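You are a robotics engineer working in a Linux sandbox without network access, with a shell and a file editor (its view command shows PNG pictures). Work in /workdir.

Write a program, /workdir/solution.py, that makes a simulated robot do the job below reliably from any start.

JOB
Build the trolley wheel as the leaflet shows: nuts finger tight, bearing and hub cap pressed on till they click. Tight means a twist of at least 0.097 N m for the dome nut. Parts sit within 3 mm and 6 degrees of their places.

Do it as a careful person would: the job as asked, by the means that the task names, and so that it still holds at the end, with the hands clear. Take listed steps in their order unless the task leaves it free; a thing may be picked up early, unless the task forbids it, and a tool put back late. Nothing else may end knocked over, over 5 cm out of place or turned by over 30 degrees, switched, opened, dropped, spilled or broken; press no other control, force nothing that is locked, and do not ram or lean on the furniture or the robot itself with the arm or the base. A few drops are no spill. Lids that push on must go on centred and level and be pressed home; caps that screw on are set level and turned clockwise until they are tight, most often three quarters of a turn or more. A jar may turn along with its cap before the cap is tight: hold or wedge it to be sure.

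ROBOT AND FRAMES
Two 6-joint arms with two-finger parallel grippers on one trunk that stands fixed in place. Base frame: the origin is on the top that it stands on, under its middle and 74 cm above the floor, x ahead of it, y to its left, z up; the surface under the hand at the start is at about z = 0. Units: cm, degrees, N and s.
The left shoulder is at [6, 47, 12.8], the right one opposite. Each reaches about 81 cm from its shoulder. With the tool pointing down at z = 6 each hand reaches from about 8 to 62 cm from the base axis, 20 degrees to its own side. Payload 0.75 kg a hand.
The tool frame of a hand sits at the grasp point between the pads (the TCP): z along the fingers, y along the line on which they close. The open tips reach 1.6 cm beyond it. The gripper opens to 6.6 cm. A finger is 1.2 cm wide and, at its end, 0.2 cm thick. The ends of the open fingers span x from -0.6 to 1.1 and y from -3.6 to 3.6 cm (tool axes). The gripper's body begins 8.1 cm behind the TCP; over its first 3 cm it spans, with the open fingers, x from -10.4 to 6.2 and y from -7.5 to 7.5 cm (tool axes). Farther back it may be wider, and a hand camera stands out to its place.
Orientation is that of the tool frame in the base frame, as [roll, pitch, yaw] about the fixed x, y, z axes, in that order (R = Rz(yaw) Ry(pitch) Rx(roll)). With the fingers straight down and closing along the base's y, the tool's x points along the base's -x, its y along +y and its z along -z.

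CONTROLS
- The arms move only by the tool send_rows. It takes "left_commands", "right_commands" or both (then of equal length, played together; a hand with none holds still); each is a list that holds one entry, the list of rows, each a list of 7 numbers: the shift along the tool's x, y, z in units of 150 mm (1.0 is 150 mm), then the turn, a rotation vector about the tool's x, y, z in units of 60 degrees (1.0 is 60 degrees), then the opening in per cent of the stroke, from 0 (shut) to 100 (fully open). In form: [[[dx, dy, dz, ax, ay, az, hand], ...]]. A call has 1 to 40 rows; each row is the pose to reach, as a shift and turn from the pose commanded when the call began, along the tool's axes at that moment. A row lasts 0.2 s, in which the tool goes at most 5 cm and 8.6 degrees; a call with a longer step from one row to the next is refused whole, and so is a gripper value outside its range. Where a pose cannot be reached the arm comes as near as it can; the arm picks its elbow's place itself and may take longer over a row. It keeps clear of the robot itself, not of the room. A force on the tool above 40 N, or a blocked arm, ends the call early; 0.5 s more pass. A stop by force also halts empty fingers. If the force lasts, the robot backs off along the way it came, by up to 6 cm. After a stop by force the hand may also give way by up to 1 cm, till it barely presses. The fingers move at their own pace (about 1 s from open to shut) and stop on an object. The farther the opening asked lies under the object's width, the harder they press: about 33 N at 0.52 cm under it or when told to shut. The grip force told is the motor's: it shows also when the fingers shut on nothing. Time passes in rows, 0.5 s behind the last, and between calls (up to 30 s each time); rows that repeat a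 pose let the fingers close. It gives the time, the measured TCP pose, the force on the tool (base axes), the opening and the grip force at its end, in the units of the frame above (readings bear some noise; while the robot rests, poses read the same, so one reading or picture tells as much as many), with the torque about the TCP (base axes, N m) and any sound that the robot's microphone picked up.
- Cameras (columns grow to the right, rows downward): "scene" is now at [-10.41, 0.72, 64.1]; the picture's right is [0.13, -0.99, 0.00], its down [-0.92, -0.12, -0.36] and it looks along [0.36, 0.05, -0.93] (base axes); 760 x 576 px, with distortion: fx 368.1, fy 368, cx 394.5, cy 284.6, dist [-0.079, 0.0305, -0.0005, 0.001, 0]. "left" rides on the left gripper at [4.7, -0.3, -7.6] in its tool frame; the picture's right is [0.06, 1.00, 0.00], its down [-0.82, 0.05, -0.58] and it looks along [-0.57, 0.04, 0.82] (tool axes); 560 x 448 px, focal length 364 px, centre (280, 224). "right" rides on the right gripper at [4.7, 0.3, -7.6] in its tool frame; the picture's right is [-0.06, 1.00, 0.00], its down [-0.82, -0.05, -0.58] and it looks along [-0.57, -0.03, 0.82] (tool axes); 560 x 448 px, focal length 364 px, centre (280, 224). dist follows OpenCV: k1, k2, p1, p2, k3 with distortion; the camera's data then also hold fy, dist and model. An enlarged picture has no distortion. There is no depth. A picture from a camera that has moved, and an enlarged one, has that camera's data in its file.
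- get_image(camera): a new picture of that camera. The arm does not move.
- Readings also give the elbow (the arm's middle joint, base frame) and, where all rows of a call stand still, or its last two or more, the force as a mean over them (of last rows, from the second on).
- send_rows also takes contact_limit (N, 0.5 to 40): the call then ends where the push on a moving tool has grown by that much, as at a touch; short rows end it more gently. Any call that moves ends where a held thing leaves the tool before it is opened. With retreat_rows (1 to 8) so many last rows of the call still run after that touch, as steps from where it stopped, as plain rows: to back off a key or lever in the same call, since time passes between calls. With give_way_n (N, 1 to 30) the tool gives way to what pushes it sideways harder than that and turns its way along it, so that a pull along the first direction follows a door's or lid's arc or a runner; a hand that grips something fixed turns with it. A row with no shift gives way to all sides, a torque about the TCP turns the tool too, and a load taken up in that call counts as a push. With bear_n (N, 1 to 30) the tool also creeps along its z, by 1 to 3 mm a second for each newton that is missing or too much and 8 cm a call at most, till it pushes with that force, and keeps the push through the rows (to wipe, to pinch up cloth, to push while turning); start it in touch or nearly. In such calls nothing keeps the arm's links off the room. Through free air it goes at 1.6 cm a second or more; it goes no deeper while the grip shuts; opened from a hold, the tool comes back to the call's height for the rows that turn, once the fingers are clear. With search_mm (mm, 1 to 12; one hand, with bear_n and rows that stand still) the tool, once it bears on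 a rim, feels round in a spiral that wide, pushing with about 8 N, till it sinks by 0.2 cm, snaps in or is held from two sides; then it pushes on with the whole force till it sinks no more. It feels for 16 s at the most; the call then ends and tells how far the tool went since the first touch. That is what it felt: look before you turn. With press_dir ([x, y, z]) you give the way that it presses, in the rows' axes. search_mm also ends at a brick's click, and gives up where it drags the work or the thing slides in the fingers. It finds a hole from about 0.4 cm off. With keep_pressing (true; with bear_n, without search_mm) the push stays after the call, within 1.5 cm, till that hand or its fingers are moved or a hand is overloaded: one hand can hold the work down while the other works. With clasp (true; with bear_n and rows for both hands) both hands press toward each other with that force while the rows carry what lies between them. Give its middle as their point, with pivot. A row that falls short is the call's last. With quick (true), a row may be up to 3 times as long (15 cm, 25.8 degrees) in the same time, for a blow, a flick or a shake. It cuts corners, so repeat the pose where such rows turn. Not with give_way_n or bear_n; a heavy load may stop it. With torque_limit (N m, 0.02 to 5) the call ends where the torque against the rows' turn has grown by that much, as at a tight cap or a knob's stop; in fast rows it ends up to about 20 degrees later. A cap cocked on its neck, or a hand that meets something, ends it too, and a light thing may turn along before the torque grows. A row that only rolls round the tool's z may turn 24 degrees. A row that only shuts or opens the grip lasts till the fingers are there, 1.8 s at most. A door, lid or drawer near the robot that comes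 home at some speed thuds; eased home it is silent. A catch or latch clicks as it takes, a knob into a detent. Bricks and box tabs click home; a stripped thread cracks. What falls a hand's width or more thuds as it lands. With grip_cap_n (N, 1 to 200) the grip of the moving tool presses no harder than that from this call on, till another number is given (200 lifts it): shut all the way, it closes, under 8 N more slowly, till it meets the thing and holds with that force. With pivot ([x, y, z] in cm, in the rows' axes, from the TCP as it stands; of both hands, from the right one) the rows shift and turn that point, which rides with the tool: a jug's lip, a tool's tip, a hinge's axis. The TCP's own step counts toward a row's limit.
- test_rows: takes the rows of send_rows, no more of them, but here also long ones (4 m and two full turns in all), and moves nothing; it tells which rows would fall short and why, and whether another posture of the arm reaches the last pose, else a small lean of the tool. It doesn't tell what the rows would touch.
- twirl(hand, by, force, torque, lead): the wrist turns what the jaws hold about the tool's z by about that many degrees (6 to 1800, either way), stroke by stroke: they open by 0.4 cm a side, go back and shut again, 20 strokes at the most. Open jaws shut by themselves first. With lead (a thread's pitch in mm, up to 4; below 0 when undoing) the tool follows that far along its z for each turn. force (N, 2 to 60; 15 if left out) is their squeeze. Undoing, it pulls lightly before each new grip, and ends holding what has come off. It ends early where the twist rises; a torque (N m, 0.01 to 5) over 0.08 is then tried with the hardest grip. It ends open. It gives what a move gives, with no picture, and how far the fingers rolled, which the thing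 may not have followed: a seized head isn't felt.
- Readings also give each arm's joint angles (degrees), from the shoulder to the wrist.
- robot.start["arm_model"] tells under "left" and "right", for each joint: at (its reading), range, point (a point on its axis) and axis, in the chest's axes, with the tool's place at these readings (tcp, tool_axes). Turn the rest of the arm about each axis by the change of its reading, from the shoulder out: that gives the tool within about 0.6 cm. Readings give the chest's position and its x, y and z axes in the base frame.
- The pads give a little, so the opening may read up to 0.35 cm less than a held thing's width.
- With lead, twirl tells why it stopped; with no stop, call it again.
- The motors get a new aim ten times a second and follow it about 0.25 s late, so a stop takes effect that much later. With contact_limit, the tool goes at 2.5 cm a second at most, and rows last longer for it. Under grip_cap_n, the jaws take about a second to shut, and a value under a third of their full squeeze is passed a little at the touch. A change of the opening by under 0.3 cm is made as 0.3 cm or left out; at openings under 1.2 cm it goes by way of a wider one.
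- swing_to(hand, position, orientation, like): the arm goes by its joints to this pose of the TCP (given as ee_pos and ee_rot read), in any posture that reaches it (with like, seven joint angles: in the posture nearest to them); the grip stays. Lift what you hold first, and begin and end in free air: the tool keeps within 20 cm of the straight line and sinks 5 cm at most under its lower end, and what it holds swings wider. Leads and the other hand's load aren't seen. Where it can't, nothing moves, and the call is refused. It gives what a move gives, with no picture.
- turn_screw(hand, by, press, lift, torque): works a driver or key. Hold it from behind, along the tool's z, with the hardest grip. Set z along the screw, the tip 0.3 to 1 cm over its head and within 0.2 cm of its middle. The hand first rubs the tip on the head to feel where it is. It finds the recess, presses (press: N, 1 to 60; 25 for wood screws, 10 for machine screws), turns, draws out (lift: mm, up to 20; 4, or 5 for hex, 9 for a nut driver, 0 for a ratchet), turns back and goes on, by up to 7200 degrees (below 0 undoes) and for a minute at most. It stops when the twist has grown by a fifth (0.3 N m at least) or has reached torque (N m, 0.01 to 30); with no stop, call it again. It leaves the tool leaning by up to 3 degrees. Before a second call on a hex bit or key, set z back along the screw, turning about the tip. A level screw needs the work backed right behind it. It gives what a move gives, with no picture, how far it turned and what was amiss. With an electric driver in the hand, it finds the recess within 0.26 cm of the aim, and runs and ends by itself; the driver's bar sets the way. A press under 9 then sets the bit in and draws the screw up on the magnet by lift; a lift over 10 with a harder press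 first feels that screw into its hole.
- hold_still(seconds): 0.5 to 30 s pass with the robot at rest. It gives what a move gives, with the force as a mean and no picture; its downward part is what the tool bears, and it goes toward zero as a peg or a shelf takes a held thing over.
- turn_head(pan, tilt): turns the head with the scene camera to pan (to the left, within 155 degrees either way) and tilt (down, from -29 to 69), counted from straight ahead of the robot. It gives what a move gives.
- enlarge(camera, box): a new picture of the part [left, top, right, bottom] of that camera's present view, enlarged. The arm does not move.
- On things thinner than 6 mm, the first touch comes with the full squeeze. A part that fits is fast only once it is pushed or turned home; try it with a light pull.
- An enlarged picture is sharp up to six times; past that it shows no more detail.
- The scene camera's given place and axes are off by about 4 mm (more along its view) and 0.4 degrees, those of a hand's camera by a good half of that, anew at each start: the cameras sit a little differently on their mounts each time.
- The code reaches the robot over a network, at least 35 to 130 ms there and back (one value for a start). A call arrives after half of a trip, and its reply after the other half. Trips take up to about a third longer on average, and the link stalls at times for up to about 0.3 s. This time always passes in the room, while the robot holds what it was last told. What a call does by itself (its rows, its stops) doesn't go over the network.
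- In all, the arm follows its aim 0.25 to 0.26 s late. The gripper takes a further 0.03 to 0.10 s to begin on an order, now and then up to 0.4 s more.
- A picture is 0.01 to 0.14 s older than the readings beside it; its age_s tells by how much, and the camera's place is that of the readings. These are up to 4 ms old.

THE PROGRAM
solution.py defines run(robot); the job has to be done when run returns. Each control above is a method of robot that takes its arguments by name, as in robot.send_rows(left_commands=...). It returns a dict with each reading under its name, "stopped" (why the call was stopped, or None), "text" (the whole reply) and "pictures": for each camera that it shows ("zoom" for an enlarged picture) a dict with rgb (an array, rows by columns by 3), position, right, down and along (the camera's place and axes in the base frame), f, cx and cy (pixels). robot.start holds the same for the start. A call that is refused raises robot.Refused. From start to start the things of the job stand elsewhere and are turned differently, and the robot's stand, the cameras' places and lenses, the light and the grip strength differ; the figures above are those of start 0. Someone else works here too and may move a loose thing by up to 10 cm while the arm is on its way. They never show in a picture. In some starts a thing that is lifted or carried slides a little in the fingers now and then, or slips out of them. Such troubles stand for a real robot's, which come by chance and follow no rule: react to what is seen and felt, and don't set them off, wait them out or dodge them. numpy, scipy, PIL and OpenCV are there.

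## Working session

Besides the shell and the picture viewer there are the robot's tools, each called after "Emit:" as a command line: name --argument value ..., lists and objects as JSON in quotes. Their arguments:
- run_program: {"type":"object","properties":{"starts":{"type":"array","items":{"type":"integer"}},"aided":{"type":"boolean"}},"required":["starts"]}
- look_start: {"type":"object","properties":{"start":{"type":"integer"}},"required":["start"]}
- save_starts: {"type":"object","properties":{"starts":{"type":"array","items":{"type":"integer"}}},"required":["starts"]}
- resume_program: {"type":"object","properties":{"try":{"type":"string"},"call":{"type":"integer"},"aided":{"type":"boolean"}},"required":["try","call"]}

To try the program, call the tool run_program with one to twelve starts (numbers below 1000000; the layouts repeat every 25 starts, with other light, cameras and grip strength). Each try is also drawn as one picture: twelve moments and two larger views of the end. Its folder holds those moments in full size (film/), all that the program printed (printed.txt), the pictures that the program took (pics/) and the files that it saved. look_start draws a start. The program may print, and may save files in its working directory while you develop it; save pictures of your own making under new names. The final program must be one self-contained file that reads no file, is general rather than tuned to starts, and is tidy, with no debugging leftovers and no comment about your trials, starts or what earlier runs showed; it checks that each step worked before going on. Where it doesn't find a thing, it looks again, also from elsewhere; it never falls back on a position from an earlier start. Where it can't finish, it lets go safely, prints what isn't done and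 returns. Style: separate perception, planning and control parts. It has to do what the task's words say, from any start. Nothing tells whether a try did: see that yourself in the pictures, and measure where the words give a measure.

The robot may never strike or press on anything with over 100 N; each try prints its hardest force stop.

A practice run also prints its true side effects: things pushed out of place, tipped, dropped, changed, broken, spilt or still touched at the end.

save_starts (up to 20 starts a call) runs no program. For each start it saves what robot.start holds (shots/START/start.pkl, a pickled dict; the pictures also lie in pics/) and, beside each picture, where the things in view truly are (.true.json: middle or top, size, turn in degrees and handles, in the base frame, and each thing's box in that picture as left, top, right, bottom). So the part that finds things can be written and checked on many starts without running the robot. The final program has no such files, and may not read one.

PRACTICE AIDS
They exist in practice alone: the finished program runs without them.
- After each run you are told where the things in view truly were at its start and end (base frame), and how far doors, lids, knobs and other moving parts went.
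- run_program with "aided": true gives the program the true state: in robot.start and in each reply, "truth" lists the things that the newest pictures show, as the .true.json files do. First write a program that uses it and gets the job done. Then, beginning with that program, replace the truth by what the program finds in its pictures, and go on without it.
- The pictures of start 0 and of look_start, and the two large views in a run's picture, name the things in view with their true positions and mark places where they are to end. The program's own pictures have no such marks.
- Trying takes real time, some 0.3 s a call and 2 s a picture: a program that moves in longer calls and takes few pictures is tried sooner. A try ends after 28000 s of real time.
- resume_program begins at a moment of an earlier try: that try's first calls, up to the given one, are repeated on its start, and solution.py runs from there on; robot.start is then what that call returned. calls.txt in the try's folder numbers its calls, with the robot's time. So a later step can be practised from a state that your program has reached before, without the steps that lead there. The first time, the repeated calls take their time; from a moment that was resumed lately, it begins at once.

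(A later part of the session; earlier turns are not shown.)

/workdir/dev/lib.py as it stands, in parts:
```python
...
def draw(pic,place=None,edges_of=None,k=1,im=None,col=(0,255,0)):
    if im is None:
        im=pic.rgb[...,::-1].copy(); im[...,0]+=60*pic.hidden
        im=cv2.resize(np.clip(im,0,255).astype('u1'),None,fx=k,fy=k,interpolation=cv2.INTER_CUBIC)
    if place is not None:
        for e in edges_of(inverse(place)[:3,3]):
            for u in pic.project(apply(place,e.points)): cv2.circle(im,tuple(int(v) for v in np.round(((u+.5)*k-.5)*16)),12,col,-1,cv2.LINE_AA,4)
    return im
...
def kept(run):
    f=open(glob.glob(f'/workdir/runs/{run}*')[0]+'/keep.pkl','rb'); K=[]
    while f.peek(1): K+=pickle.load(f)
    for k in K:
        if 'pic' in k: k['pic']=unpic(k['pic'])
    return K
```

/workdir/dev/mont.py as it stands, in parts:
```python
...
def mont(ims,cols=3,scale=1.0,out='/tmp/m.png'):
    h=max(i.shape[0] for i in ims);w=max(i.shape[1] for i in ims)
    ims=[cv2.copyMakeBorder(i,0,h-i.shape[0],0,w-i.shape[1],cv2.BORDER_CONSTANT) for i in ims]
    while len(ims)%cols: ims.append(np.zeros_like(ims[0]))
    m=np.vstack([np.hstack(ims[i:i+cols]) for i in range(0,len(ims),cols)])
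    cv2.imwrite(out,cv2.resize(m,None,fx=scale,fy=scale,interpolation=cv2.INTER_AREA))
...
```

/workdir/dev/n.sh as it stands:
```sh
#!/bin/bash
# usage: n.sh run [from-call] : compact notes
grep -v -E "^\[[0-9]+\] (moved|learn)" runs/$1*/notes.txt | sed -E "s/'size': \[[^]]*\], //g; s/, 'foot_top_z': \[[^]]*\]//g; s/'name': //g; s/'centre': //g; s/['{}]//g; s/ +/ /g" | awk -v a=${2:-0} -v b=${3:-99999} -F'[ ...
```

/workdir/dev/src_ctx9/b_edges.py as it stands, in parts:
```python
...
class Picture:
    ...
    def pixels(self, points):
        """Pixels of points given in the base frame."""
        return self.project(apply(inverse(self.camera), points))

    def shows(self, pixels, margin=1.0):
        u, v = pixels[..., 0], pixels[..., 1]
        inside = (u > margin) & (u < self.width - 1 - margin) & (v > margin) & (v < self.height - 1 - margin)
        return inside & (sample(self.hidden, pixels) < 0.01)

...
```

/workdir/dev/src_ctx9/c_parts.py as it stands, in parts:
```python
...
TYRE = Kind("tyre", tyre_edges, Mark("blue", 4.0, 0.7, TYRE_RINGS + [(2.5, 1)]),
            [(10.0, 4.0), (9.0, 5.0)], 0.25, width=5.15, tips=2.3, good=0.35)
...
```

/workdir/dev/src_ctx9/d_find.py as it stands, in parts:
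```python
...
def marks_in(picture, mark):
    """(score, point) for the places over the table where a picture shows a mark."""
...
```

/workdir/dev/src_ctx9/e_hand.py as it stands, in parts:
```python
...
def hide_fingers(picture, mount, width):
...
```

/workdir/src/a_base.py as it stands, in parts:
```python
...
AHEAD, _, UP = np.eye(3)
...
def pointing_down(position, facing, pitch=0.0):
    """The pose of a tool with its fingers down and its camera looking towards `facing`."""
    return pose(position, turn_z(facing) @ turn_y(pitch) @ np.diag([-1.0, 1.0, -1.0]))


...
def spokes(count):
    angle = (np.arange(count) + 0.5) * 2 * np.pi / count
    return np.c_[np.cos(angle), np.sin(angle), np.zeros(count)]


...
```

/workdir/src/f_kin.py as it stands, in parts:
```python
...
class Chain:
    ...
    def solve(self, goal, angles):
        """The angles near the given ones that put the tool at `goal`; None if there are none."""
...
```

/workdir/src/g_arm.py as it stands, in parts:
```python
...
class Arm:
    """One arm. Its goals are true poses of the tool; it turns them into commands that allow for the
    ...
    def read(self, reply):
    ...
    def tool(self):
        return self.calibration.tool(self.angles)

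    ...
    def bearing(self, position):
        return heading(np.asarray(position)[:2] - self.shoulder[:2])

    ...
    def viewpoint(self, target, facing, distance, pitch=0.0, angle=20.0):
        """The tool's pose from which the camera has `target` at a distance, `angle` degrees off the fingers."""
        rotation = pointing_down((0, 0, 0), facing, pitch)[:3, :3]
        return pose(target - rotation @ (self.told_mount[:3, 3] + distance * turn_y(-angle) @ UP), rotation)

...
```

View /workdir/runs/051_start212/pics/007_scene.png

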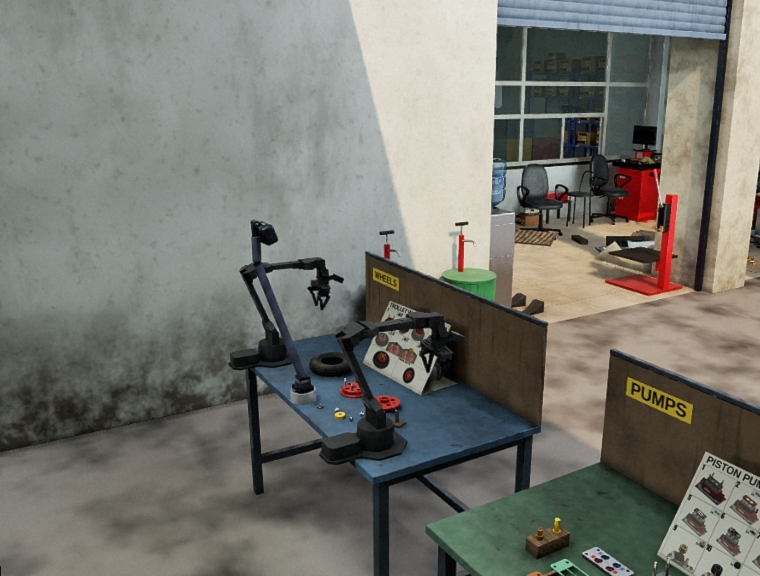

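```bash
cd /workdir && cat runs/051_start212/pics/007_scene.json | tr -d ' \n' | cut -c1-600; echo; for r in 217 214 205; do echo == $r; dev/n.sh 053_start$r | grep -E "spotted|RESULT" | cut -c1-100 | paste -sd' ' | sed 's/spotted //g' | cut -c1-2200; done
```

```text
{"position":[-103.35,-242.95,119.62],"right":[0.8604,-0.5096,0.0],"down":[-0.1359,-0.2295,-0.9638],"along":[0.4912,0.8292,-0.2667],"f":724.7,"cx":394.5,"cy":284.6,"fy":724.5,"dist":[-0.079,0.0305,-0.0005,0.001,0],"model":"radial","age_s":0.115}

== 217
[9] studded half 0.89 [ 36.48 -24.09 2.6 ] [9] studded half 0.84 [24.53 -1.52 2.6 ] [51] outer half 0.93 [ 31.17 -20.1 2.6 ] [51] hub cap 0.83 [ 17.95 -18.75 1.4 ] [51] bearing 0.7 [ 11.72 -11.75 0.8 ] [51] dome nut 0.83 [ 15.55 -26.35 1.35] [51] dome nut 0.66 [ 8.64 -17.51 1.35] [71] hub cap 0.98 [ 18.45 -19.69 1.4 ] [71] bearing 0.79 [ 12.07 -12.57 0.8 ] [71] spacer tube 0.83 [ 26.41 -33.41 5.8 ] [71] dome nut 0.9 [ 16.31 -27.29 1.35] [71] dome nut 0.87 [ 8.64 -18.38 1.35] [71] dome nut 0.81 [ -0.82 -21.95 1.35] [90] hub cap 0.79 [ 18.05 -18.67 1.4 ] [90] bearing 0.71 [ 11.93 -11.8 0.8 ] [90] dome nut 0.86 [ 15.8 -26.53 1.35] [90] dome nut 0.85 [ -1.07 -20.85 1.35] [90] dome nut 0.84 [ 8.42 -17.55 1.35] [111] bearing 0.79 [ 12.15 -12.4 0.8 ] [111] dome nut 0.91 [ 16.42 -27.04 1.35] [111] dome nut 0.91 [ 4.2 -6.02 1.35] [111] dome nut 0.89 [ 8.78 -18.24 1.35] [111] dome nut 0.84 [ -0.71 -21.73 1.35] [135] outer half 0.99 [ 31.9 -21.75 2.6 ] [135] hub cap 0.98 [ 18.38 -19.91 1.4 ] [135] bearing 0.73 [ 11.94 -12.77 0.8 ] [145] dome nut 0.61 [26.67 30.49 1.35] [155] spacer tube 0.82 [ 25.68 -33.27 5.8 ] [155] dome nut 0.88 [ 15.62 -27.25 1.35] [157] RESULT [(tyre, []), (oute, [0.4]), (hub , [0.5]), (bear, [0.8]), (spac, [0.6]), (dome, [0.8, 4
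== 214
[9] studded half 0.9 [11.59 0.13 2.6 ] [9] studded half 0.82 [ 20.22 -17.79 2.6 ] [48] tyre 0.85 [14.32 23.48 4. ] [48] outer half 0.95 [ 20.55 -14.48 2.6 ] [48] hub cap 0.87 [ 9.25 -25.47 1.4 ] [48] bearing 0.67 [ 6.87 -19.4 0.8 ] [68] outer half 0.99 [ 21.88 -16.43 2.6 ] [68] bearing 0.72 [ 8.15 -20.5 0.8 ] [68] dome nut 0.79 [ -2.56 -18.89 1.35] [87] tyre 0.85 [13.7 23.27 4. ] [87] outer half 0.92 [ 20.51 -15.07 2.6 ] [87] hub cap 0.73 [ 9.18 -28.31 1.4 ] [87] bearing 0.61 [ 6.76 -19.93 0.8 ] [87] dome nut 0.84 [ 4.38 -30.2 1.35] [107] tyre 0.75 [14.84 18.7 4. ] [107] hub cap 0.99 [ 10.67 -29.51 1.4 ] [107] bearing 0.79 [ 8.29 -20.98 0.8 ] [107] dome nut 0.88 [ 1.58 -7.73 1.35] [107] dome nut 0.78 [ -2.38 -19.4 1.35] [119] dome nut 0.86 [35.07 14.2 1.35] [131] outer half 0.99 [ 21.94 -15.78 2.6 ] [131] hub cap 0.74 [ 41.55 -15.33 1.4 ] [149] hub cap 0.97 [ 11.11 -28.56 1.4 ] [149] spacer tube 0.85 [ 26.09 -34.27 5.8 ] [151] RESULT [(tyre, [4.8]), (oute, [0.3]), (hub , [0.2]), (bear, [0.8]), (spac, [0.4]), (dome, [39.
== 205
[9] studded half 0.95 [ 26.19 -28.4 2.6 ] [9] studded half 0.93 [15.57 -6.5 2.6 ] [54] tyre 0.89 [22.27 18.66 4. ] [54] outer half 0.94 [ 23.87 -31.05 2.6 ] [54] bearing 0.65 [ 12.5 -27.2 0.8] [54] dome nut 0.85 [ 7.4 -28.78 1.35] [54] dome nut 0.84 [ 8.38 -23.44 1.35] [54] dome nut 0.83 [ 11.25 -32.13 1.35] [74] tyre 0.74 [20. 18.11 4. ] [74] outer half 0.95 [ 25.2 -31.03 2.6 ] [74] bearing 0.76 [ 12.87 -26.35 0.8 ] [74] dome nut 0.77 [ 8.64 -22.67 1.35] [74] dome nut 0.75 [ 1. -14.75 1.35] [93] dome nut 0.85 [ 7.51 -29.47 1.35] [93] dome nut 0.81 [ 11.36 -32.67 1.35] [93] dome nut 0.8 [ 8.53 -24.02 1.35] [93] dome nut 0.76 [ 1.07 -15.55 1.35] [114] hub cap 0.97 [ 1.95 -25.87 1.4 ] [114] bearing 0.8 [ 12.86 -26.28 0.8 ] [114] dome nut 0.86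 [ 7.91 -27.98 1.35] [114] dome nut 0.85 [ 8.64 -22.67 1.35] [114] dome nut 0.78 [ 1. -14.82 1.35] [157] outer half 0.99 [ 24.91 -31.45 2.6 ] [157] hub cap 0.74 [ 45.87 -19.33 1.4 ] [157] bearing 0.79 [ 12.57 -25.91 0.8 ] [157] spacer tube 0.83 [ 28.36 -44.23 5.8 ] [157] dome nut 0.82 [ 11.62 -30.82 1.35] [159] RESULT [(tyre, [2.5]), (oute, [1.0]), (hub , [44.0]), (bear, [0.9]), (spac, [1.0]), (dome, [0.
```

```bash
cd /workdir && cat > /tmp/v.py <<'E'
exec(open('/workdir/dev/lib.py').read())
K=[k for k in kept('053_start217') if k.get('tag')=='survey']
print(len(K))
ims=[]
for k in K[:9]:
    p=k['pic']; print(p.camera[:3,3], p.camera[:3,2], [(round(float(s),2),q[:2]) for s,q in marks_in(p,TYRE.mark)])
    ims.append(draw(p,k=0.7))
mont(ims,3)
E
sed -n 1,20p dev/mont.py; python3 /tmp/v.py; grep -n "def viewpoint" -A12 src/g_arm.py
```

```text
import sys,cv2,numpy as np
def mont(ims,cols=3,scale=1.0,out='/tmp/m.png'):
    h=max(i.shape[0] for i in ims);w=max(i.shape[1] for i in ims)
    ims=[cv2.copyMakeBorder(i,0,h-i.shape[0],0,w-i.shape[1],cv2.BORDER_CONSTANT) for i in ims]
    while len(ims)%cols: ims.append(np.zeros_like(ims[0]))
    m=np.vstack([np.hstack(ims[i:i+cols]) for i in range(0,len(ims),cols)])
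    cv2.imwrite(out,cv2.resize(m,None,fx=scale,fy=scale,interpolation=cv2.INTER_AREA))
if __name__=='__main__':
    ims=[]
    for f in sys.argv[3:]:
        i=cv2.imread(f); cv2.putText(i,f.split('/')[-1][:-4],(5,20),0,0.7,(0,255,0),2); ims.append(i)
    mont(ims,int(sys.argv[1]),float(sys.argv[2]))
9
[12.06 30.26 30.21] [ 0.23 -0.52 -0.82] [(0.78, array([21.7, 25.2]))]
[12.3  30.1  30.46] [ 0.23 -0.53 -0.82] []
[ 12.07 -30.39  30.38] [ 0.23  0.52 -0.82] []
[ 4.55 32.87 30.5 ] [-0.02 -0.57 -0.82] []
[  4.93 -33.04  30.35] [-0.01  0.57 -0.82] []
[22.87 28.13 30.47] [ 0.4  -0.41 -0.82] []
[ 22.69 -28.57  30.35] [ 0.41  0.4  -0.82] []
[11.66 44.38 30.47] [ 0.54 -0.21 -0.82] []
[ 11.72 -44.51  30.41] [ 0.54  0.2  -0.82] []
114:    def viewpoint(self, target, facing, distance, pitch=0.0, angle=20.0):
115-        """The tool's pose from which the camera has `target` at a distance, `angle` degrees off the fingers."""
116-        rotation = pointing_down((0, 0, 0), facing, pitch)[:3, :3]
117-        return pose(target - rotation @ (self.told_mount[:3, 3] + distance * turn_y(-angle) @ UP), rotation)
118-
119-    # ---- commands ----
120-    def trail(self, angles, way):
121-        """How far each joint's command must lead it while it turns in the direction `way`."""
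122-        reach = self.reach(self.chain.forward(angles)[:3, 3])
123-        usual = ([0.2, 0.6 - 0.017 * reach, 0.1, 0.1, 0.1, 0.2] if way > 0 else
124-                 [-0.2, -0.05 * reach, -0.65, -0.1, -0.22, -0.2])
125-        return np.radians(usual) + self.extra_trail[way]
126-
```

View /tmp/m.png

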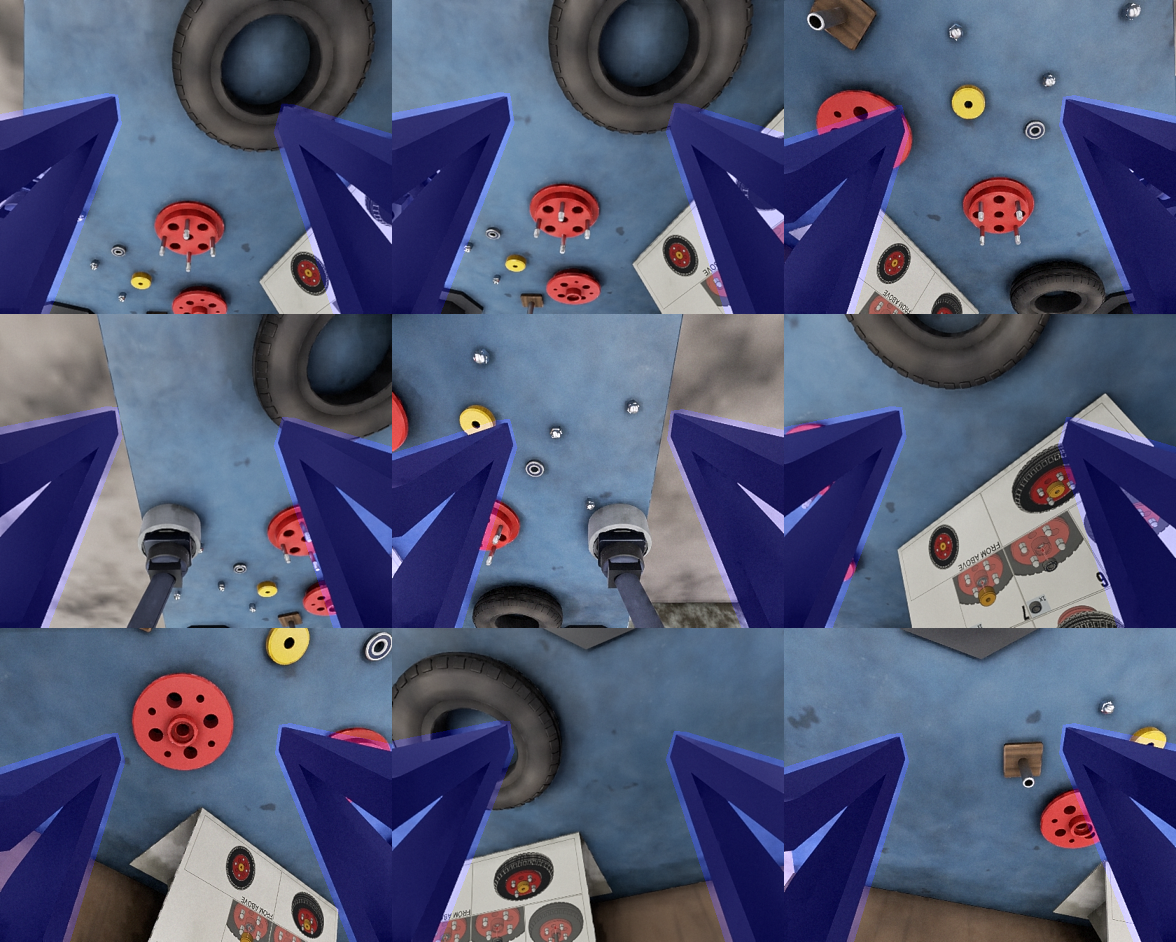

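```bash
cd /workdir && cat src/f_kin.py && sed -n 1,118p src/g_arm.py && cat src/h_room.py && ls shots | tr '\n' ' '
```

```text
# ======================================================================================
# Control: an arm's kinematics
# ======================================================================================
class Chain:
    """The six joints of an arm. Angles are in radians."""

    def __init__(self, model, chest):
        self.used = [k for k, axis in enumerate(model["axis"]) if np.linalg.norm(axis) > 0.5]
        self.zero = np.radians(model["at"])[self.used]
        self.low, self.high = np.radians(model["range"])[self.used].T
        self.points = apply(chest, np.array(model["point"])[self.used])
        axes = np.array(model["axis"])[self.used] @ chest[:3, :3].T
        self.axes = axes / np.linalg.norm(axes, axis=1, keepdims=True)
        u, _, v = np.linalg.svd(np.transpose(model["tool_axes"]))
        self.tool = chest @ pose(model["tcp"], u @ v)

    def frames(self, angles):
        """The tool's pose, and the joints' points and axes."""
        moved, points, axes = np.eye(4), [], []
        for point, axis, rotation in zip(self.points, self.axes, turn(self.axes * (angles - self.zero)[:, None])):
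            points.append(moved[:3, :3] @ point + moved[:3, 3])
            axes.append(moved[:3, :3] @ axis)
            moved = moved @ pose(point - rotation @ point, rotation)
        return moved @ self.tool, np.array(points), np.array(axes)

    def forward(self, angles):
        return self.frames(angles)[0]

    def jacobian(self, angles):
        tool, points, axes = self.frames(angles)
        return np.c_[np.cross(axes, tool[:3, 3] - points), axes].T

    def wrist_bend(self, tool):
        """The degrees between forearm and fingers with the tool at a pose."""
        shoulder, elbow, wrist = self.points[[1, 2, 4]]
        span = apply(tool @ inverse(self.tool), wrist) - shoulder
        upper, fore, far = np.linalg.norm([elbow - shoulder, wrist - elbow, span], axis=1)
        dip = np.arccos(np.clip((fore ** 2 + far ** 2 - upper ** 2) / (2 * fore * far), -1, 1))
        return float(np.degrees(np.arccos(tool[:3, 2] @ turn(dip * unit(np.cross(UP, span))) @ unit(span))))

    def solve(self, goal, angles):
        """The angles near the given ones that put the tool at `goal`; None if there are none."""
        scale = np.array([1, 1, 1, 20, 20, 20])
        for _ in range(60):
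            miss = difference(goal, self.forward(angles)) * scale
            if np.abs(miss).max() < 1e-3:
                return angles
            slope = self.jacobian(angles) * scale[:, None]
            step = np.linalg.solve(slope.T @ slope + 0.05 * np.eye(6), slope.T @ miss)
            angles = angles + step / max(1.0, np.abs(step).max() / 0.4)
        return None


# ======================================================================================
# Control: moving an arm whose joints are soft and stick
# ======================================================================================
FULL_OPENING = 6.6
TIP = 1.58                    # the fingertips lie this far beyond the tool's origin
MAST = np.array([-4.0, 0.0])  # where the mast passes the height of a travelling gripper
MAST_ROOM, BASE_ROOM = 17.0, 20.0
LEAST_BEND = np.radians(30)
JOINT_STIFFNESS = np.array([4.0, 5.5])  # of shoulder and elbow, in N m per degree


class Failure(Exception):
    """A step that could not be done."""


class WheelLost(Failure):
    """The wheel has to be found anew."""


def take_picture(robot, camera, box=None):
    if box is None:
        return Picture(robot.get_image(camera=camera)["pictures"][camera])
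    return Picture(robot.enlarge(camera=camera, box=box)["pictures"]["zoom"])


def straight(start, goal, pace):
    """Poses on the straight way to `goal`, at most `pace` cm and 6 degrees apart."""
    step = difference(goal, start)
    count = int(np.ceil(max(np.linalg.norm(step[:3]) / pace, np.degrees(np.linalg.norm(step[3:])) / 6, 0.5)))
    return [pose(start[:3, 3] + step[:3] * k / count, turn(step[3:] * k / count) @ start[:3, :3])
            for k in range(1, count + 1)]


def away_from(position, centre, room):
    away = position[:2] - centre[:2]
    return np.r_[centre[:2] + away * max(1.0, room / np.linalg.norm(away)), position[2]]


def through(corners, pace):
    path = []
    for before, after in zip(corners, corners[1:]):
        if np.abs(difference(after, before)).max() > 1e-3:
            path += straight(before, after, pace)
    return path or corners[-1:]


class Arm:
    """One arm. Its goals are true poses of the tool; it turns them into commands that allow for the
    calibration and for how far each joint trails its command in either direction."""

    def __init__(self, robot, side):
        start = robot.start
        self.robot, self.side = robot, side
        self.chain = Chain(start["arm_model"][side], pose(start["chest position"], np.transpose(start["chest axes"])))
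        self.shoulder = self.chain.points[1]
        self.clockwise = np.sign(self.chain.axes[5] @ self.chain.tool[:3, 2])
        self.lens = Picture(start["pictures"][side])
        self.told_mount = inverse(self.chain.tool) @ self.lens.camera
        self.calibration = Calibration(self.chain, self.told_mount)
        self.camera_fit = 0.75    # how well the fingers' edges matched when the camera's mount was last set
        self.extra_trail = {1: np.zeros(6), -1: np.zeros(6)}
        self.opening = FULL_OPENING
        self.aim = None           # the commanded joint angles; None when the robot has changed them
        self.clicked = False      # whether a click was heard since this was last cleared
        self.read(start)

    # ---- readings ----
    def read(self, reply):
        self.width = reply[self.side + "_width"]
        self.clicked |= bool(re.search("heard.*(snap|click)", reply["text"]))
        joints = np.radians(reply[self.side + "_joint angles"])[self.chain.used]
        rotation = Rotation.from_euler("xyz", reply[self.side + "_ee_rot"], degrees=True).as_matrix()
        angles = self.chain.solve(pose(reply[self.side + "_ee_pos"], rotation), joints)
        self.angles = joints if angles is None else angles
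        return reply

    @property
    def tool(self):
        return self.calibration.tool(self.angles)

    @property
    def rolled(self):
        """How far the last joint is turned, in degrees, clockwise as seen along the fingers."""
        return self.clockwise * float(np.degrees(self.angles[5]))

    def bearing(self, position):
        return heading(np.asarray(position)[:2] - self.shoulder[:2])

    def reach(self, position):
        return flat_distance(position, self.shoulder)

    def fit_camera(self):
        """Finds how the camera sits on the hand, from a picture of the open fingers."""
        fit = fit_fingers(take_picture(self.robot, self.side), self.told_mount, self.width)
        note("fingers", self.side, fit.share, difference(inverse(fit.place), self.told_mount))
        if fit.share > self.camera_fit:
            self.calibration.given_mount, self.camera_fit = inverse(fit.place), fit.share

    def look(self, box=None):
        """A picture from the hand's camera, or a box of it enlarged, with its true pose and the fingers masked."""
        if self.camera_fit < 0.85 and self.width > FULL_OPENING - 0.2:
            self.fit_camera()
        picture = take_picture(self.robot, self.side, box)
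        angles = self.chain.solve(picture.camera @ inverse(self.told_mount), self.angles)
        self.angles = self.angles if angles is None else angles
        picture.camera = self.tool @ self.calibration.mount()
        hide_fingers(picture, self.calibration.mount(), self.width)
        return picture

    def look_at(self, point, radius):
        self.lens.camera = self.tool @ self.calibration.mount()
        return self.look(self.lens.box_round(point, radius))

    def viewpoint(self, target, facing, distance, pitch=0.0, angle=20.0):
        """The tool's pose from which the camera has `target` at a distance, `angle` degrees off the fingers."""
        rotation = pointing_down((0, 0, 0), facing, pitch)[:3, :3]
        return pose(target - rotation @ (self.told_mount[:3, 3] + distance * turn_y(-angle) @ UP), rotation)

# ======================================================================================
# Planning: room for the hand
# ======================================================================================
# Upright cylinders round the robot's mast (x, y, radius, bottom, top), an arm's base (radius, bottom, top)
# and the block that the spacer tube stands on (radius, top).
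MAST_POSTS = [(0, 0, 6.0, 0, 5.0), (0, 0, 4.7, 0, 10.0),
              *((2 - 0.3 * z, 0, 3.8, z - 3, z + 3) for z in range(12, 45, 5))]
BASE_POSTS = [(10.5, 0, 2.0), (6.5, 0, 15.0)]
BLOCK_POSTS = [(4.2, 1.8), (1.3, 3.2)]


def hand_points(opening):
    """Points on the outside of the hand and on the camera's line of sight, in the tool's frame."""
    points = [(1.5, 0, -1.5), (3.0, 0, -4.5)]
    for z, back, front, thick in ((TIP, -0.2, 0.8, 0.2), (0.5, -0.5, 1.1, 0.7), (-0.6, -0.9, 1.4, 1.15),
                                  (-2.0, -1.4, 1.8, 1.8), (-4.1, -2.2, 2.3, 2.7)):
        points += [(x, side * (opening / 2 + y), z) for x in (back, front) for y in (0, thick) for side in (-1, 1)]
    for z in (-7.6, -11.0):
        points += [(x, y, z) for x in (-3, 3) for y in (-7.5, -4, 0, 4, 7.5)]
        points += [(x, y, z) for x in (-10.4, -7, 6.2) for y in (-2, 2)]
    return np.r_[points, 4.5 * spokes(8) - 15 * UP, 4.5 * spokes(8) - 20 * UP]


def crowding(tool, opening, posts):
    """A cost for how far the hand reaches into things, or towards the table's long edges, where the leaflet stands."""
    points = apply(tool, hand_points(opening))
    beyond = (np.abs(points[:, 0] - 13) - 20 - 0.3 * points[:, 2])[np.abs(points[:, 1]) < 37]
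    return 10 * max(0.0, -clearance(points, posts)) + 0.5 * beyond.max(initial=0.0)


0 1 10 11 2 3 4 5 50 51 52 53 54 55 56 57 58 59 6 60 61 7 75 76 77 78 79 8 80 81 82 9 
```

```bash
cd /workdir && sed -n 118,347p src/g_arm.py
```

```text
    # ---- commands ----
    def trail(self, angles, way):
        """How far each joint's command must lead it while it turns in the direction `way`."""
        reach = self.reach(self.chain.forward(angles)[:3, 3])
        usual = ([0.2, 0.6 - 0.017 * reach, 0.1, 0.1, 0.1, 0.2] if way > 0 else
                 [-0.2, -0.05 * reach, -0.65, -0.1, -0.22, -0.2])
        return np.radians(usual) + self.extra_trail[way]

    def lead(self, force=None):
        """How far the command must lead each joint for the hand to bear down with a force. With none, it is
        the middle of the joints' play, where the hand stays and presses on nothing."""
        lead = (self.trail(self.angles, 1) + self.trail(self.angles, -1)) / 2
        if force is not None:
            torques = -self.chain.jacobian(self.angles)[2, 1:3] * force / 100
            lead[1:3] = self.trail(self.angles, 1)[1:3] + np.radians(torques / JOINT_STIFFNESS)
        return lead

    def rows(self, aims, opening):
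        """Rows that lead through the given commanded joint angles."""
        start = self.chain.forward(self.aim)
        poses = [self.chain.forward(aim) for aim in aims]
        return [self.row(inverse(start) @ each, opening) for each in poses]

    @staticmethod
    def row(step, opening):
        return [*map(float, step[:3, 3] / 15), *map(float, np.degrees(rotvec_of(step[:3, :3])) / 60),
                float(np.clip(100 * opening / FULL_OPENING, 0, 100))]

    def send(self, rows, **options):
        return self.read(self.robot.send_rows(**{self.side + "_commands": [rows]}, **options))

    def command(self, aims, **options):
        """Leads the joints' command through the given angles. Gives the robot's reply."""
        reply = self.send(self.rows(aims, self.opening), **options)
        self.aim = None if "short" in reply["text"] else self.angles if reply["stopped"] else aims[-1]
        return reply

    def take_command(self):
        """Gives the arm a known command where it stands, but with a straight elbow bent, as that could fold
        either way. Only for free air."""
        aim = self.angles + self.lead() + max(0.0, LEAST_BEND - self.angles[2]) * np.array([0, -0.53, 1, 0, -0.47, 0])
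        goal = self.chain.forward(aim)
        orientation = Rotation.from_matrix(goal[:3, :3]).as_euler("xyz", degrees=True)
        like = np.zeros(7)
        like[self.chain.used] = np.degrees(aim)
        try:
            self.read(self.robot.swing_to(hand=self.side, position=goal[:3, 3].tolist(),
                                          orientation=orientation.tolist(), like=like.tolist()))
        except self.robot.Refused:
            self.read(self.robot.hold_still(seconds=0.5))
        self.aim = aim

    def plan(self, path):
        """The joint angles along a path of true poses, or None where one is out of reach."""
        if self.aim is None:
            self.take_command()
        angles, result = self.angles, []
        for goal in path:
            angles = self.calibration.angles_for(goal, angles)
            if angles is None or np.any(angles < self.chain.low + 0.05) or np.any(angles > self.chain.high - 0.05):
                return None
            result.append(angles)
        return result

    def follow(self, path, opening=None, free=True, **options):
        """Moves through a list of true poses, one row each. `free` says that nothing is touched on
        the way, so that the move tells how far the joints trail, unless it ends with the wrist straight."""
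        self.opening = self.opening if opening is None else opening
        targets = self.plan(path)
        if targets is None:
            raise Failure("a pose is out of the %s arm's reach" % self.side)
        aims, before = [], self.angles
        lead = self.aim - self.angles
        last_run = np.zeros(6)  # how far each joint has turned since it last reversed
        for target in targets:
            step = target - before
            wanted = np.where(step > 0, self.trail(target, 1), self.trail(target, -1))
            change = (wanted - lead) * np.minimum(1, np.abs(step) / np.radians(0.08))
            lead = lead + change
            last_run = np.where(last_run * step > 0, last_run + step, np.where(np.abs(step) > 2e-4, step, last_run))
            if np.abs(change).max() > np.radians(0.5):
                aims.append(before + lead)
            aims.append(target + lead)
            before = target
        aims = self.within_row_limits(aims) + aims[-1:]
        for first in range(0, len(aims), 20):
            reply = self.command(aims[first:first + 20], **options)
            if reply["stopped"] or self.aim is None:
                note("force", reply[self.side + "_force"], np.degrees(np.array(aims[first:first + 20]) - self.angles)[:8])
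                raise Failure("the %s arm was stopped: %s" % (self.side, reply["stopped"] or "it fell short"))
        note("moved", self.side, self.tool[:3, 3], difference(self.tool, path[-1])[:3], np.degrees(self.aim - self.angles), np.degrees(last_run))
        if free and abs(self.angles[4]) > np.radians(12):
            for way in (1, -1):
                error = self.aim - self.angles - self.trail(self.angles, way)
                self.extra_trail[way] += 0.5 * np.clip(error, -0.02, 0.02) * (last_run * way > np.radians(0.25))

    def within_row_limits(self, aims):
        result, before = [], self.aim
        for aim in aims:
            step = difference(self.chain.forward(aim), self.chain.forward(before))
            count = int(np.ceil(max(np.linalg.norm(step[:3]) / 4.5, np.degrees(np.linalg.norm(step[3:])) / 8, 0.5)))
            result += [before + (aim - before) * k / count for k in range(1, count + 1)]
            before = aim
        return result

    def can_follow(self, path, opening, then=()):
        """Whether a path, and some further poses near its end, are in reach and clear of the robot itself."""
        targets = self.plan(path + list(then))
        if targets is None:
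            return False
        picked = np.unique(np.r_[np.linspace(0, len(path) - 1, 30).round(), len(path):len(targets)].astype(int))
        rows = self.rows([targets[k] for k in picked], opening)
        try:
            reply = self.robot.test_rows(**{self.side + "_commands": [rows]})
        except self.robot.Refused:
            return False
        return "every row is in reach" in reply["text"]

    def move(self, goal, pace=2.5, **options):
        self.follow(straight(self.tool, goal, pace), **options)

    def lift(self, height, pace=1.0, **options):
        self.move(raised(self.tool, height), pace, **options)

    def lower(self, goal, force):
        """Comes down to `goal` in short steps, but only till the hand bears on something with a force."""
        for step in straight(self.tool, goal, 0.4):
            self.follow([step], free=False)
            if self.aim[1] - self.angles[1] > self.lead(force)[1]:
                note("touched down", difference(goal, self.tool))
                break

    def creep(self, goal):
        """Moves towards `goal` as far as the robot lets the hand near its own body."""
        with contextlib.suppress(Failure):
            self.move(goal, 0.1, free=False)

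    def settle(self, goal, tolerance=0.06, run_up=1.5, tries=6):
        """Comes to rest at `goal`, taking a run-up from above as often as the joints stick short of it."""
        side = np.cross(UP, direction(self.bearing(goal[:3, 3])))
        start = pose(run_up * (UP + 0.25 * side - 0.2 * np.cross(side, UP))) @ goal
        for _ in range(tries):
            self.move(start)
            self.follow(straight(start, goal, 0.5))
            miss = difference(self.tool, goal)
            if np.linalg.norm(miss[:2]) < tolerance and abs(miss[2]) < 2.5 * tolerance:
                break

    def in_the_open(self, position):
        return away_from(away_from(position, MAST, MAST_ROOM), self.shoulder, BASE_ROOM)

    def route(self, goal, height):
        """A way to `goal`: up to `height`, across, clear of the mast and the arm's base, then down."""
        start = self.tool
        if flat_distance(start[:3, 3], goal[:3, 3]) < 6 and min(start[2, 3], goal[2, 3]) > height - 6 \
                and np.linalg.norm(difference(goal, start)[3:]) < np.radians(45):
            return straight(start, goal, 2.5)
        ends = [pose(np.r_[end[:2, 3], max(end[2, 3], height)], end[:3, :3]) for end in (start, goal)]
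        places = [self.in_the_open(end[:3, 3]) for end in ends]
        twists = [wrap(facing_of(end) - self.bearing(end[:3, 3])) for end in ends]
        leans = [rotvec_of(turn_z(-facing_of(end)) @ end[:3, :3] @ np.diag([-1.0, 1.0, -1.0])) for end in ends]
        count = int(np.ceil(max(np.linalg.norm(places[1] - places[0]) / 2.5, abs(twists[1] - twists[0]) / 6, 1)))
        corners = [start, ends[0]]
        for share in np.arange(count + 1) / count:
            place, twist, lean = (first + share * (last - first) for first, last in (places, twists, leans))
            place = self.in_the_open(place)
            corners.append(pose(place, turn_z(self.bearing(place) + twist) @ turn(lean) @ np.diag([-1.0, 1.0, -1.0])))
        return through(corners + [ends[1], goal], 3.0)

    def travel(self, goal, height=15.0, **options):
        self.follow(self.route(goal, height), **options)

    # ---- fingers and forces ----
    def grip(self, opening, **options):
        """Opens or shuts the fingers where the hand is."""
        self.opening = opening
        self.send([self.row(np.eye(4), opening)] * 2, **options)

    def holds(self, width):
        return self.opening == 0 and width - 0.45 < self.width < width + 0.3

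    def back_off(self, distance):
        """Draws the hand back along its fingers, whatever its command has become."""
        count = int(np.ceil(distance))
        self.send([self.row(pose(-UP * distance * k / count), self.opening) for k in range(1, count + 1)])
        self.aim = None

    def let_go(self):
        """Lowers the hand till it touches, opens it and draws it back."""
        down = self.tool[:3, :3].T @ -UP * max(self.tool[2, 3] - TIP, 0.0)
        self.send([self.row(pose(down * k / 30), self.opening) for k in range(1, 31)], contact_limit=8)
        self.grip(FULL_OPENING)
        self.back_off(10)

    def seek(self, force, width):
        """Bears down and feels round in a spiral till what it holds sinks in."""
        self.send([self.row(np.eye(4), self.opening)] * 10, bear_n=force, search_mm=10 * width)
        self.aim = None

    def over(self, anchor):
        """The pose `anchor`, but at the hand's present height and roll."""
        roll = turn_z(facing_of(self.tool) - facing_of(anchor))
        return pose(np.r_[anchor[:2, 3], self.tool[2, 3]], roll @ anchor[:3, :3])

    def angles_over(self, anchor):
        angles = self.calibration.angles_for(self.over(anchor), self.angles)
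        if angles is None or self.aim is None:
            raise Failure("the %s hand has lost its place" % self.side)
        return angles

    def bear(self, anchor, force=None):
        """Presses straight down over `anchor`; with no force, lets up. Gives the robot's reply."""
        goal = self.angles_over(anchor) + self.lead(force)
        aims = self.within_row_limits([(self.aim + goal) / 2, goal])
        return self.command(aims + aims[-1:] * (1 if force is None else 3))

    def roll(self, anchor, degrees, pace, force=None):
        """Turns the hand clockwise about its fingers by `pace` degrees a row, bearing down with a force or none.
        Gives how many degrees the wrist then lags behind its command."""
        start = self.angles_over(anchor) + self.lead(force)
        start[5] = self.aim[5]
        count, stroke = int(np.ceil(abs(degrees) / pace)), np.eye(6)[5] * np.radians(degrees) * self.clockwise
        aims = self.within_row_limits([start]) + [start + stroke * k / count for k in range(1, count + 1)]
        reply = self.command(aims + aims[-1:])
        if self.aim is None or reply["stopped"]:
            raise Failure("the %s hand could not turn: %s" % (self.side, reply["stopped"] or "it fell short"))
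        return abs(np.degrees(self.aim[5] - self.angles[5]))
```

```bash
cd /workdir && cat > /tmp/v.py <<'E'
exec(open('/workdir/dev/lib.py').read())
import json
P={}
for f in sorted(glob.glob('shots/*/pics/*scene.true.json')+glob.glob('shots/*/*scene.true.json')):
    s=int(f.split('/')[1])
    if s>11: continue
    d=json.load(open(f)); d=d if isinstance(d,list) else d.get('things',d)
    for t in d: P.setdefault(t['name'],[]).append(t.get('centre') or t.get('top'))
for n,v in P.items():
    v=np.array(v); print(n,len(v),'x',v[:,0].min(),v[:,0].max(),'|y|',abs(v[:,1]).min(),abs(v[:,1]).max(),'signs',set(np.sign(v[:,1])))
start=pickle.load(open('shots/0/start.pkl','rb'))
class R: pass
r=R(); r.start=start
a=Arm(r,'right')
print(np.degrees(a.chain.low),np.degrees(a.chain.high),a.shoulder)
for pitch in (0,-10,10):
  for reach in (13,16,20,25,30,35):
    q=a.angles; best=None
    for z in np.arange(20,50,1):
        q2=a.chain.solve(pointing_down(a.shoulder*[1,1,0]+[reach,0,z],0,pitch),q)
        if q2 is None or (q2<a.chain.low).any() or (q2>a.chain.high).any() or abs(q2[2])<np.radians(35): break
        q=q2; best=z
    print(pitch,reach,best,np.degrees(q).round())
E
python3 /tmp/v.py
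```

```text
studded rim half 12 x 13.8 22.0 |y| 0.1 10.4 signs {np.float64(1.0), np.float64(-1.0)}
trolley tyre 12 x 5.0 23.3 |y| 18.7 27.3 signs {np.float64(1.0), np.float64(-1.0)}
outer rim half 12 x 3.9 28.3 |y| 20.1 32.4 signs {np.float64(1.0), np.float64(-1.0)}
spacer tube 12 x -5.0 34.9 |y| 34.6 45.2 signs {np.float64(1.0), np.float64(-1.0)}
dome nut 48 x -0.2 34.7 |y| 8.6 35.3 signs {np.float64(1.0), np.float64(-1.0)}
wheel bearing 12 x 0.9 19.0 |y| 7.3 27.1 signs {np.float64(1.0), np.float64(-1.0)}
hub cap 12 x 2.3 29.3 |y| 25.6 36.5 signs {np.float64(1.0), np.float64(-1.0)}
peg block 11 x 17.8 34.9 |y| 34.7 45.2 signs {np.float64(1.0), np.float64(-1.0)}
leaflet 7 x 43.5 50.5 |y| 8.1 13.9 signs {np.float64(1.0), np.float64(-1.0)}
[-175. -104.    2. -175. -105. -175.] [175.  70. 178. 175. 126. 175.] [  5.99 -47.01  12.79]
0 13 38 [  0. -34.  89.  -0. 124.  -0.]
0 16 39 [  0. -28.  84.  -0. 124.  -0.]
0 20 40 [  0. -20.  76.  -0. 124.  -0.]
0 25 41 [  0. -10.  64.  -0. 126.  -0.]
0 30 40 [  0.  -1.  57.  -0. 125.  -0.]
0 35 39 [  0.   9.  45.  -0. 126.  -0.]
-10 13 43 [  0. -33.  77.  -0. 126.  -0.]
-10 16 44 [  0. -27.  71.  -0. 126.  -0.]
-10 20 44 [  0. -21.  67.  -0. 124.  -0.]
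-10 25 45 [  0. -10.  55.  -0. 125.  -0.]
-10 30 44 [  0.  -2.  49.  -0. 124.  -0.]
-10 35 43 [  0.   8.  37.  -0. 125.  -0.]
10 13 34 [  0. -32.  98.   0. 124.  -0.]
10 16 35 [  0. -26.  92.   0. 124.  -0.]
10 20 36 [  0. -18.  84.   0. 125.  -0.]
10 25 36 [  0.  -9.  75.   0. 124.  -0.]
10 30 36 [  0.   1.  63.   0. 126.  -0.]
10 35 34 [  0.  10.  55.   0. 124.  -0.]
```

```bash
cd /workdir && cat > /tmp/v.py <<'E'
exec(open('/workdir/dev/lib.py').read())
import itertools
start=pickle.load(open('shots/0/start.pkl','rb'))
class R: pass
r=R(); r.start=start
a=Arm(r,'left')
pic=a.lens; hide_fingers(pic,a.told_mount,6.6)
G=np.array([(x,y,0.) for x in range(-6,40,2) for y in range(2,54,2)])
G=G[(np.linalg.norm(G[:,:2]-a.shoulder[:2],axis=1)>11)&(np.linalg.norm(G[:,:2],axis=1)>6)]
GT=np.array([(x,y,0.) for x in range(2,32,2) for y in range(14,36,2)]); GT=GT[np.linalg.norm(GT[:,:2]-a.shoulder[:2],axis=1)>19]
def cover(t,D):
    t=np.array([*t,0.]); tool=a.viewpoint(t,a.bearing(t),D); 
    if a.reach(tool[:3,3])<12 or a.reach(t)<a.reach(tool[:3,3]): return None
    pic.camera=tool@a.told_mount; c=pic.camera[:3,3]
    def frac(G,h,rad):
        ring=np.r_[rad*spokes(12),0.6*rad*spokes(12)]
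        return pic.shows(pic.pixels(G[:,None]+ring+h*UP)).mean(1), np.degrees(np.arctan2(np.linalg.norm(G[:,:2]-c[:2],axis=1),c[2]-h))
    f,an=frac(G,1.4,2.5); s=(f>0.9)&(an<42)
    f,an=frac(G,5.8,1.0); s&=(f>0.9)
    f,an=frac(GT,4,11); ty=(f>0.85)&(an<40)
    return s,ty
for D in (32,40,44):
    C={}
    for t in itertools.product(range(-4,42,4),range(8,50,4)):
        c=cover(t,D)
        if c: C[t]=c
    def score(S): 
        n=sum(C[t][0].astype(int) for t in S); m=sum(C[t][1].astype(int) for t in S)
        return (n>0).mean()+0.3*(n>1).mean()+0.5*(m>0).mean(), (n>0).mean(),(n>1).mean(),(m>0).mean()
    for N in (3,4,5):
        S=[]
        for _ in range(N): S.append(max(C,key=lambda t:score(S+[t])))
        for _ in range(3):
            for i in range(N): S[i]=max(C,key=lambda t:score(S[:i]+S[i+1:]+[t]))
        print(D,S,np.round(score(S),2))
    old=[(16,20),(4,22),(30,20),(22,40)]; old=[t for t in old if cover(t,D)]
    for t in old: C[t]=cover(t,D)
    print(' old',old,np.round(score(old),2))
n=sum(C[t][0].astype(int) for t in S)
for y in range(52,0,-2): print('%3d '%y+''.join(str(n[k[0]]) if len(k:=np.flatnonzero((G[:,0]==x)&(G[:,1]==y))) else ' ' for x in range(-6,40,2)))
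E
python3 /tmp/v.py
```

```text
32 [(20, 20), (4, 28), (24, 36)] [0.8  0.6  0.11 0.34]
32 [(20, 24), (4, 28), (24, 36), (24, 16)] [0.96 0.68 0.25 0.41]
32 [(20, 24), (4, 28), (24, 36), (24, 16), (4, 20)] [1.09 0.75 0.35 0.48]
 old [(16, 20), (4, 22), (30, 20)] [0.67 0.51 0.15 0.24]
40 [(20, 20), (8, 24), (24, 32)] [1.27 0.75 0.36 0.83]
40 [(16, 28), (4, 24), (24, 32), (24, 16)] [1.43 0.83 0.5  0.89]
40 [(16, 28), (12, 20), (24, 32), (24, 16), (4, 24)] [1.53 0.87 0.57 0.97]
 old [(16, 20), (4, 22), (30, 20)] [1.09 0.69 0.35 0.59]
44 [(20, 20), (4, 24), (20, 28)] [1.45 0.85 0.44 0.95]
44 [(16, 24), (4, 24), (24, 32), (20, 16)] [1.57 0.89 0.62 0.99]
44 [(16, 24), (4, 24), (24, 32), (20, 16), (28, 40)] [1.63 0.93 0.71 0.99]
 old [(16, 20), (4, 22), (30, 20)] [1.26 0.74 0.45 0.76]
 52 00         000112222111
 50 0           01112222222
 48 0           01122222221
 46 0           01222222211
 44 0           02222223111
 42 00         012222233211
 40 00         022223333322
 38 000       0122333333333
 36 000000 0001133333333343
 34 11111111113444444434444
 32 11111111233444444544333
 30 11111122333444444443333
 28 11112223333445544433333
 26 11222223334455544432233
 24 22222233335555544443222
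 22 22222333445433434442111
 20 22222334444433333334311
 18 22222334443433333333221
 16 22322233433323323333321
 14 23222233433322323333320
 12 12222223233322222333211
 10 12222212233332222322111
  8 12222111223332222221111
  6 122 1111223332222111111
  4 0     11222222211111111
  2 0     00111111111111110
```

```bash
cd /workdir && grep -n "class Picture" -A75 src/b_edges.py | head -110; grep -n "CHANNELS" -A10 src/b_edges.py | head -14
```

```text
4:class Picture:
5-    """One picture with its camera. `camera` is the camera's pose in the base frame."""
6-
7-    def __init__(self, data):
8-        self.rgb = np.asarray(data["rgb"], np.float32)
9-        self.height, self.width = self.rgb.shape[:2]
10-        self.focal = np.array([data["f"], data.get("fy", data["f"])], float)
11-        self.centre = np.array([data["cx"], data["cy"]], float) - 0.5
12-        self.dist = data.get("dist")
13-        u, _, v = np.linalg.svd(np.c_[data["right"], data["down"], data["along"]])
14-        self.camera = pose(data["position"], u @ v)
15-        self.hidden = np.zeros((self.height, self.width), np.float32)
16-        self._channels = {}
17-
18-    def project(self, points):
19-        """Pixels of points given in the camera's frame."""
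20-        depth = np.maximum(points[..., 2:], 0.5)
21-        xy = np.clip(points[..., :2] / depth, -3, 3)
22-        if self.dist is not None:
23-            k1, k2, p1, p2, k3 = self.dist
24-            x, y = xy[..., 0], xy[..., 1]
25-            r2 = x * x + y * y
26-            gain = 1 + r2 * (k1 + r2 * (k2 + r2 * k3))
27-            xy = np.stack([x * gain + 2 * p1 * x * y + p2 * (r2 + 2 * x * x),
28-                           y * gain + p1 * (r2 + 2 * y * y) + 2 * p2 * x * y], -1)
29-        return xy * self.focal + self.centre
30-
31-    def pixels(self, points):
32-        """Pixels of points given in the base frame."""
33-        return self.project(apply(inverse(self.camera), points))
34-
35-    def shows(self, pixels, margin=1.0):
36-        u, v = pixels[..., 0], pixels[..., 1]
37-        inside = (u > margin) & (u < self.width - 1 - margin) & (v > margin) & (v < self.height - 1 - margin)
38-        return inside & (sample(self.hidden, pixels) < 0.01)
39-
40-    def box_round(self, point, radius):
41-        """The box to enlarge so as to show `radius` cm round a point; None if that takes the whole view."""
42-        size = np.array([self.width, self.height])
43-        depth = max(apply(inverse(self.camera), point)[2], 1.0)
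44-        half = size / self.height * max(1.15 * radius * self.focal[0] / depth, self.height / 10)
45-        if half[1] > 0.45 * self.height:
46-            return None
47-        middle = np.clip(self.pixels(point), half, size - half)
48-        return [int(value) for value in np.r_[middle - half, middle + half]]
49-
50-    def hide(self, points):
51-        """Marks the outline of points in the camera's frame as blocked from view."""
52-        hull = cv2.convexHull(self.project(points).astype(np.float32))
53-        cv2.fillConvexPoly(self.hidden, np.round(hull).astype(np.int32), 1.0)
54-
55-    def hide_part(self, kind, part):
56-        """Marks a small part, at a pose in the base frame, as blocked from view."""
57-        ring = (kind.posts[0][0] + 0.15) * spokes(16)
58-        self.hide(apply(inverse(self.camera) @ part, np.r_[ring - 0.1 * UP, ring + kind.height * UP]))
59-
60-    def channel(self, name):
61-        if name not in self._channels:
62-            r, g, b = cv2.split(cv2.GaussianBlur(self.rgb, (0, 0), 0.7))
63-            self._channels[name] = {
64-                "R": lambda: r,
65-                "grey": lambda: (r + g + b) / 3,
66-                "steel": lambda: np.minimum(r, b),
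67-                "red": lambda: r - (g + b) / 2,
68-                "yellow": lambda: (r + g) / 2 - b,
69-                "blue": lambda: 60 * np.log((b + 8) / (r + 8)),
70-                "colour": lambda: np.maximum(b - 0.6 * r, r - 0.6 * b),
71-                "log": lambda: 100 * np.log((r + g + b) / 3 + 20),
72-            }[name]()
73-        return self._channels[name]
74-
75-    def slopes(self, name, blur, border):
76-        """The gradient of a channel, blurred by some pixels, inside a border of zeros."""
77-        image = cv2.GaussianBlur(self.channel(name), (0, 0), 0.6 * blur)
78-        slope = np.dstack([cv2.Sobel(image, -1, 1, 0), cv2.Sobel(image, -1, 0, 1)]) * blur / 3
79-        slope[cv2.dilate(self.hidden, np.ones((3, 3))) > 0] = 0
```

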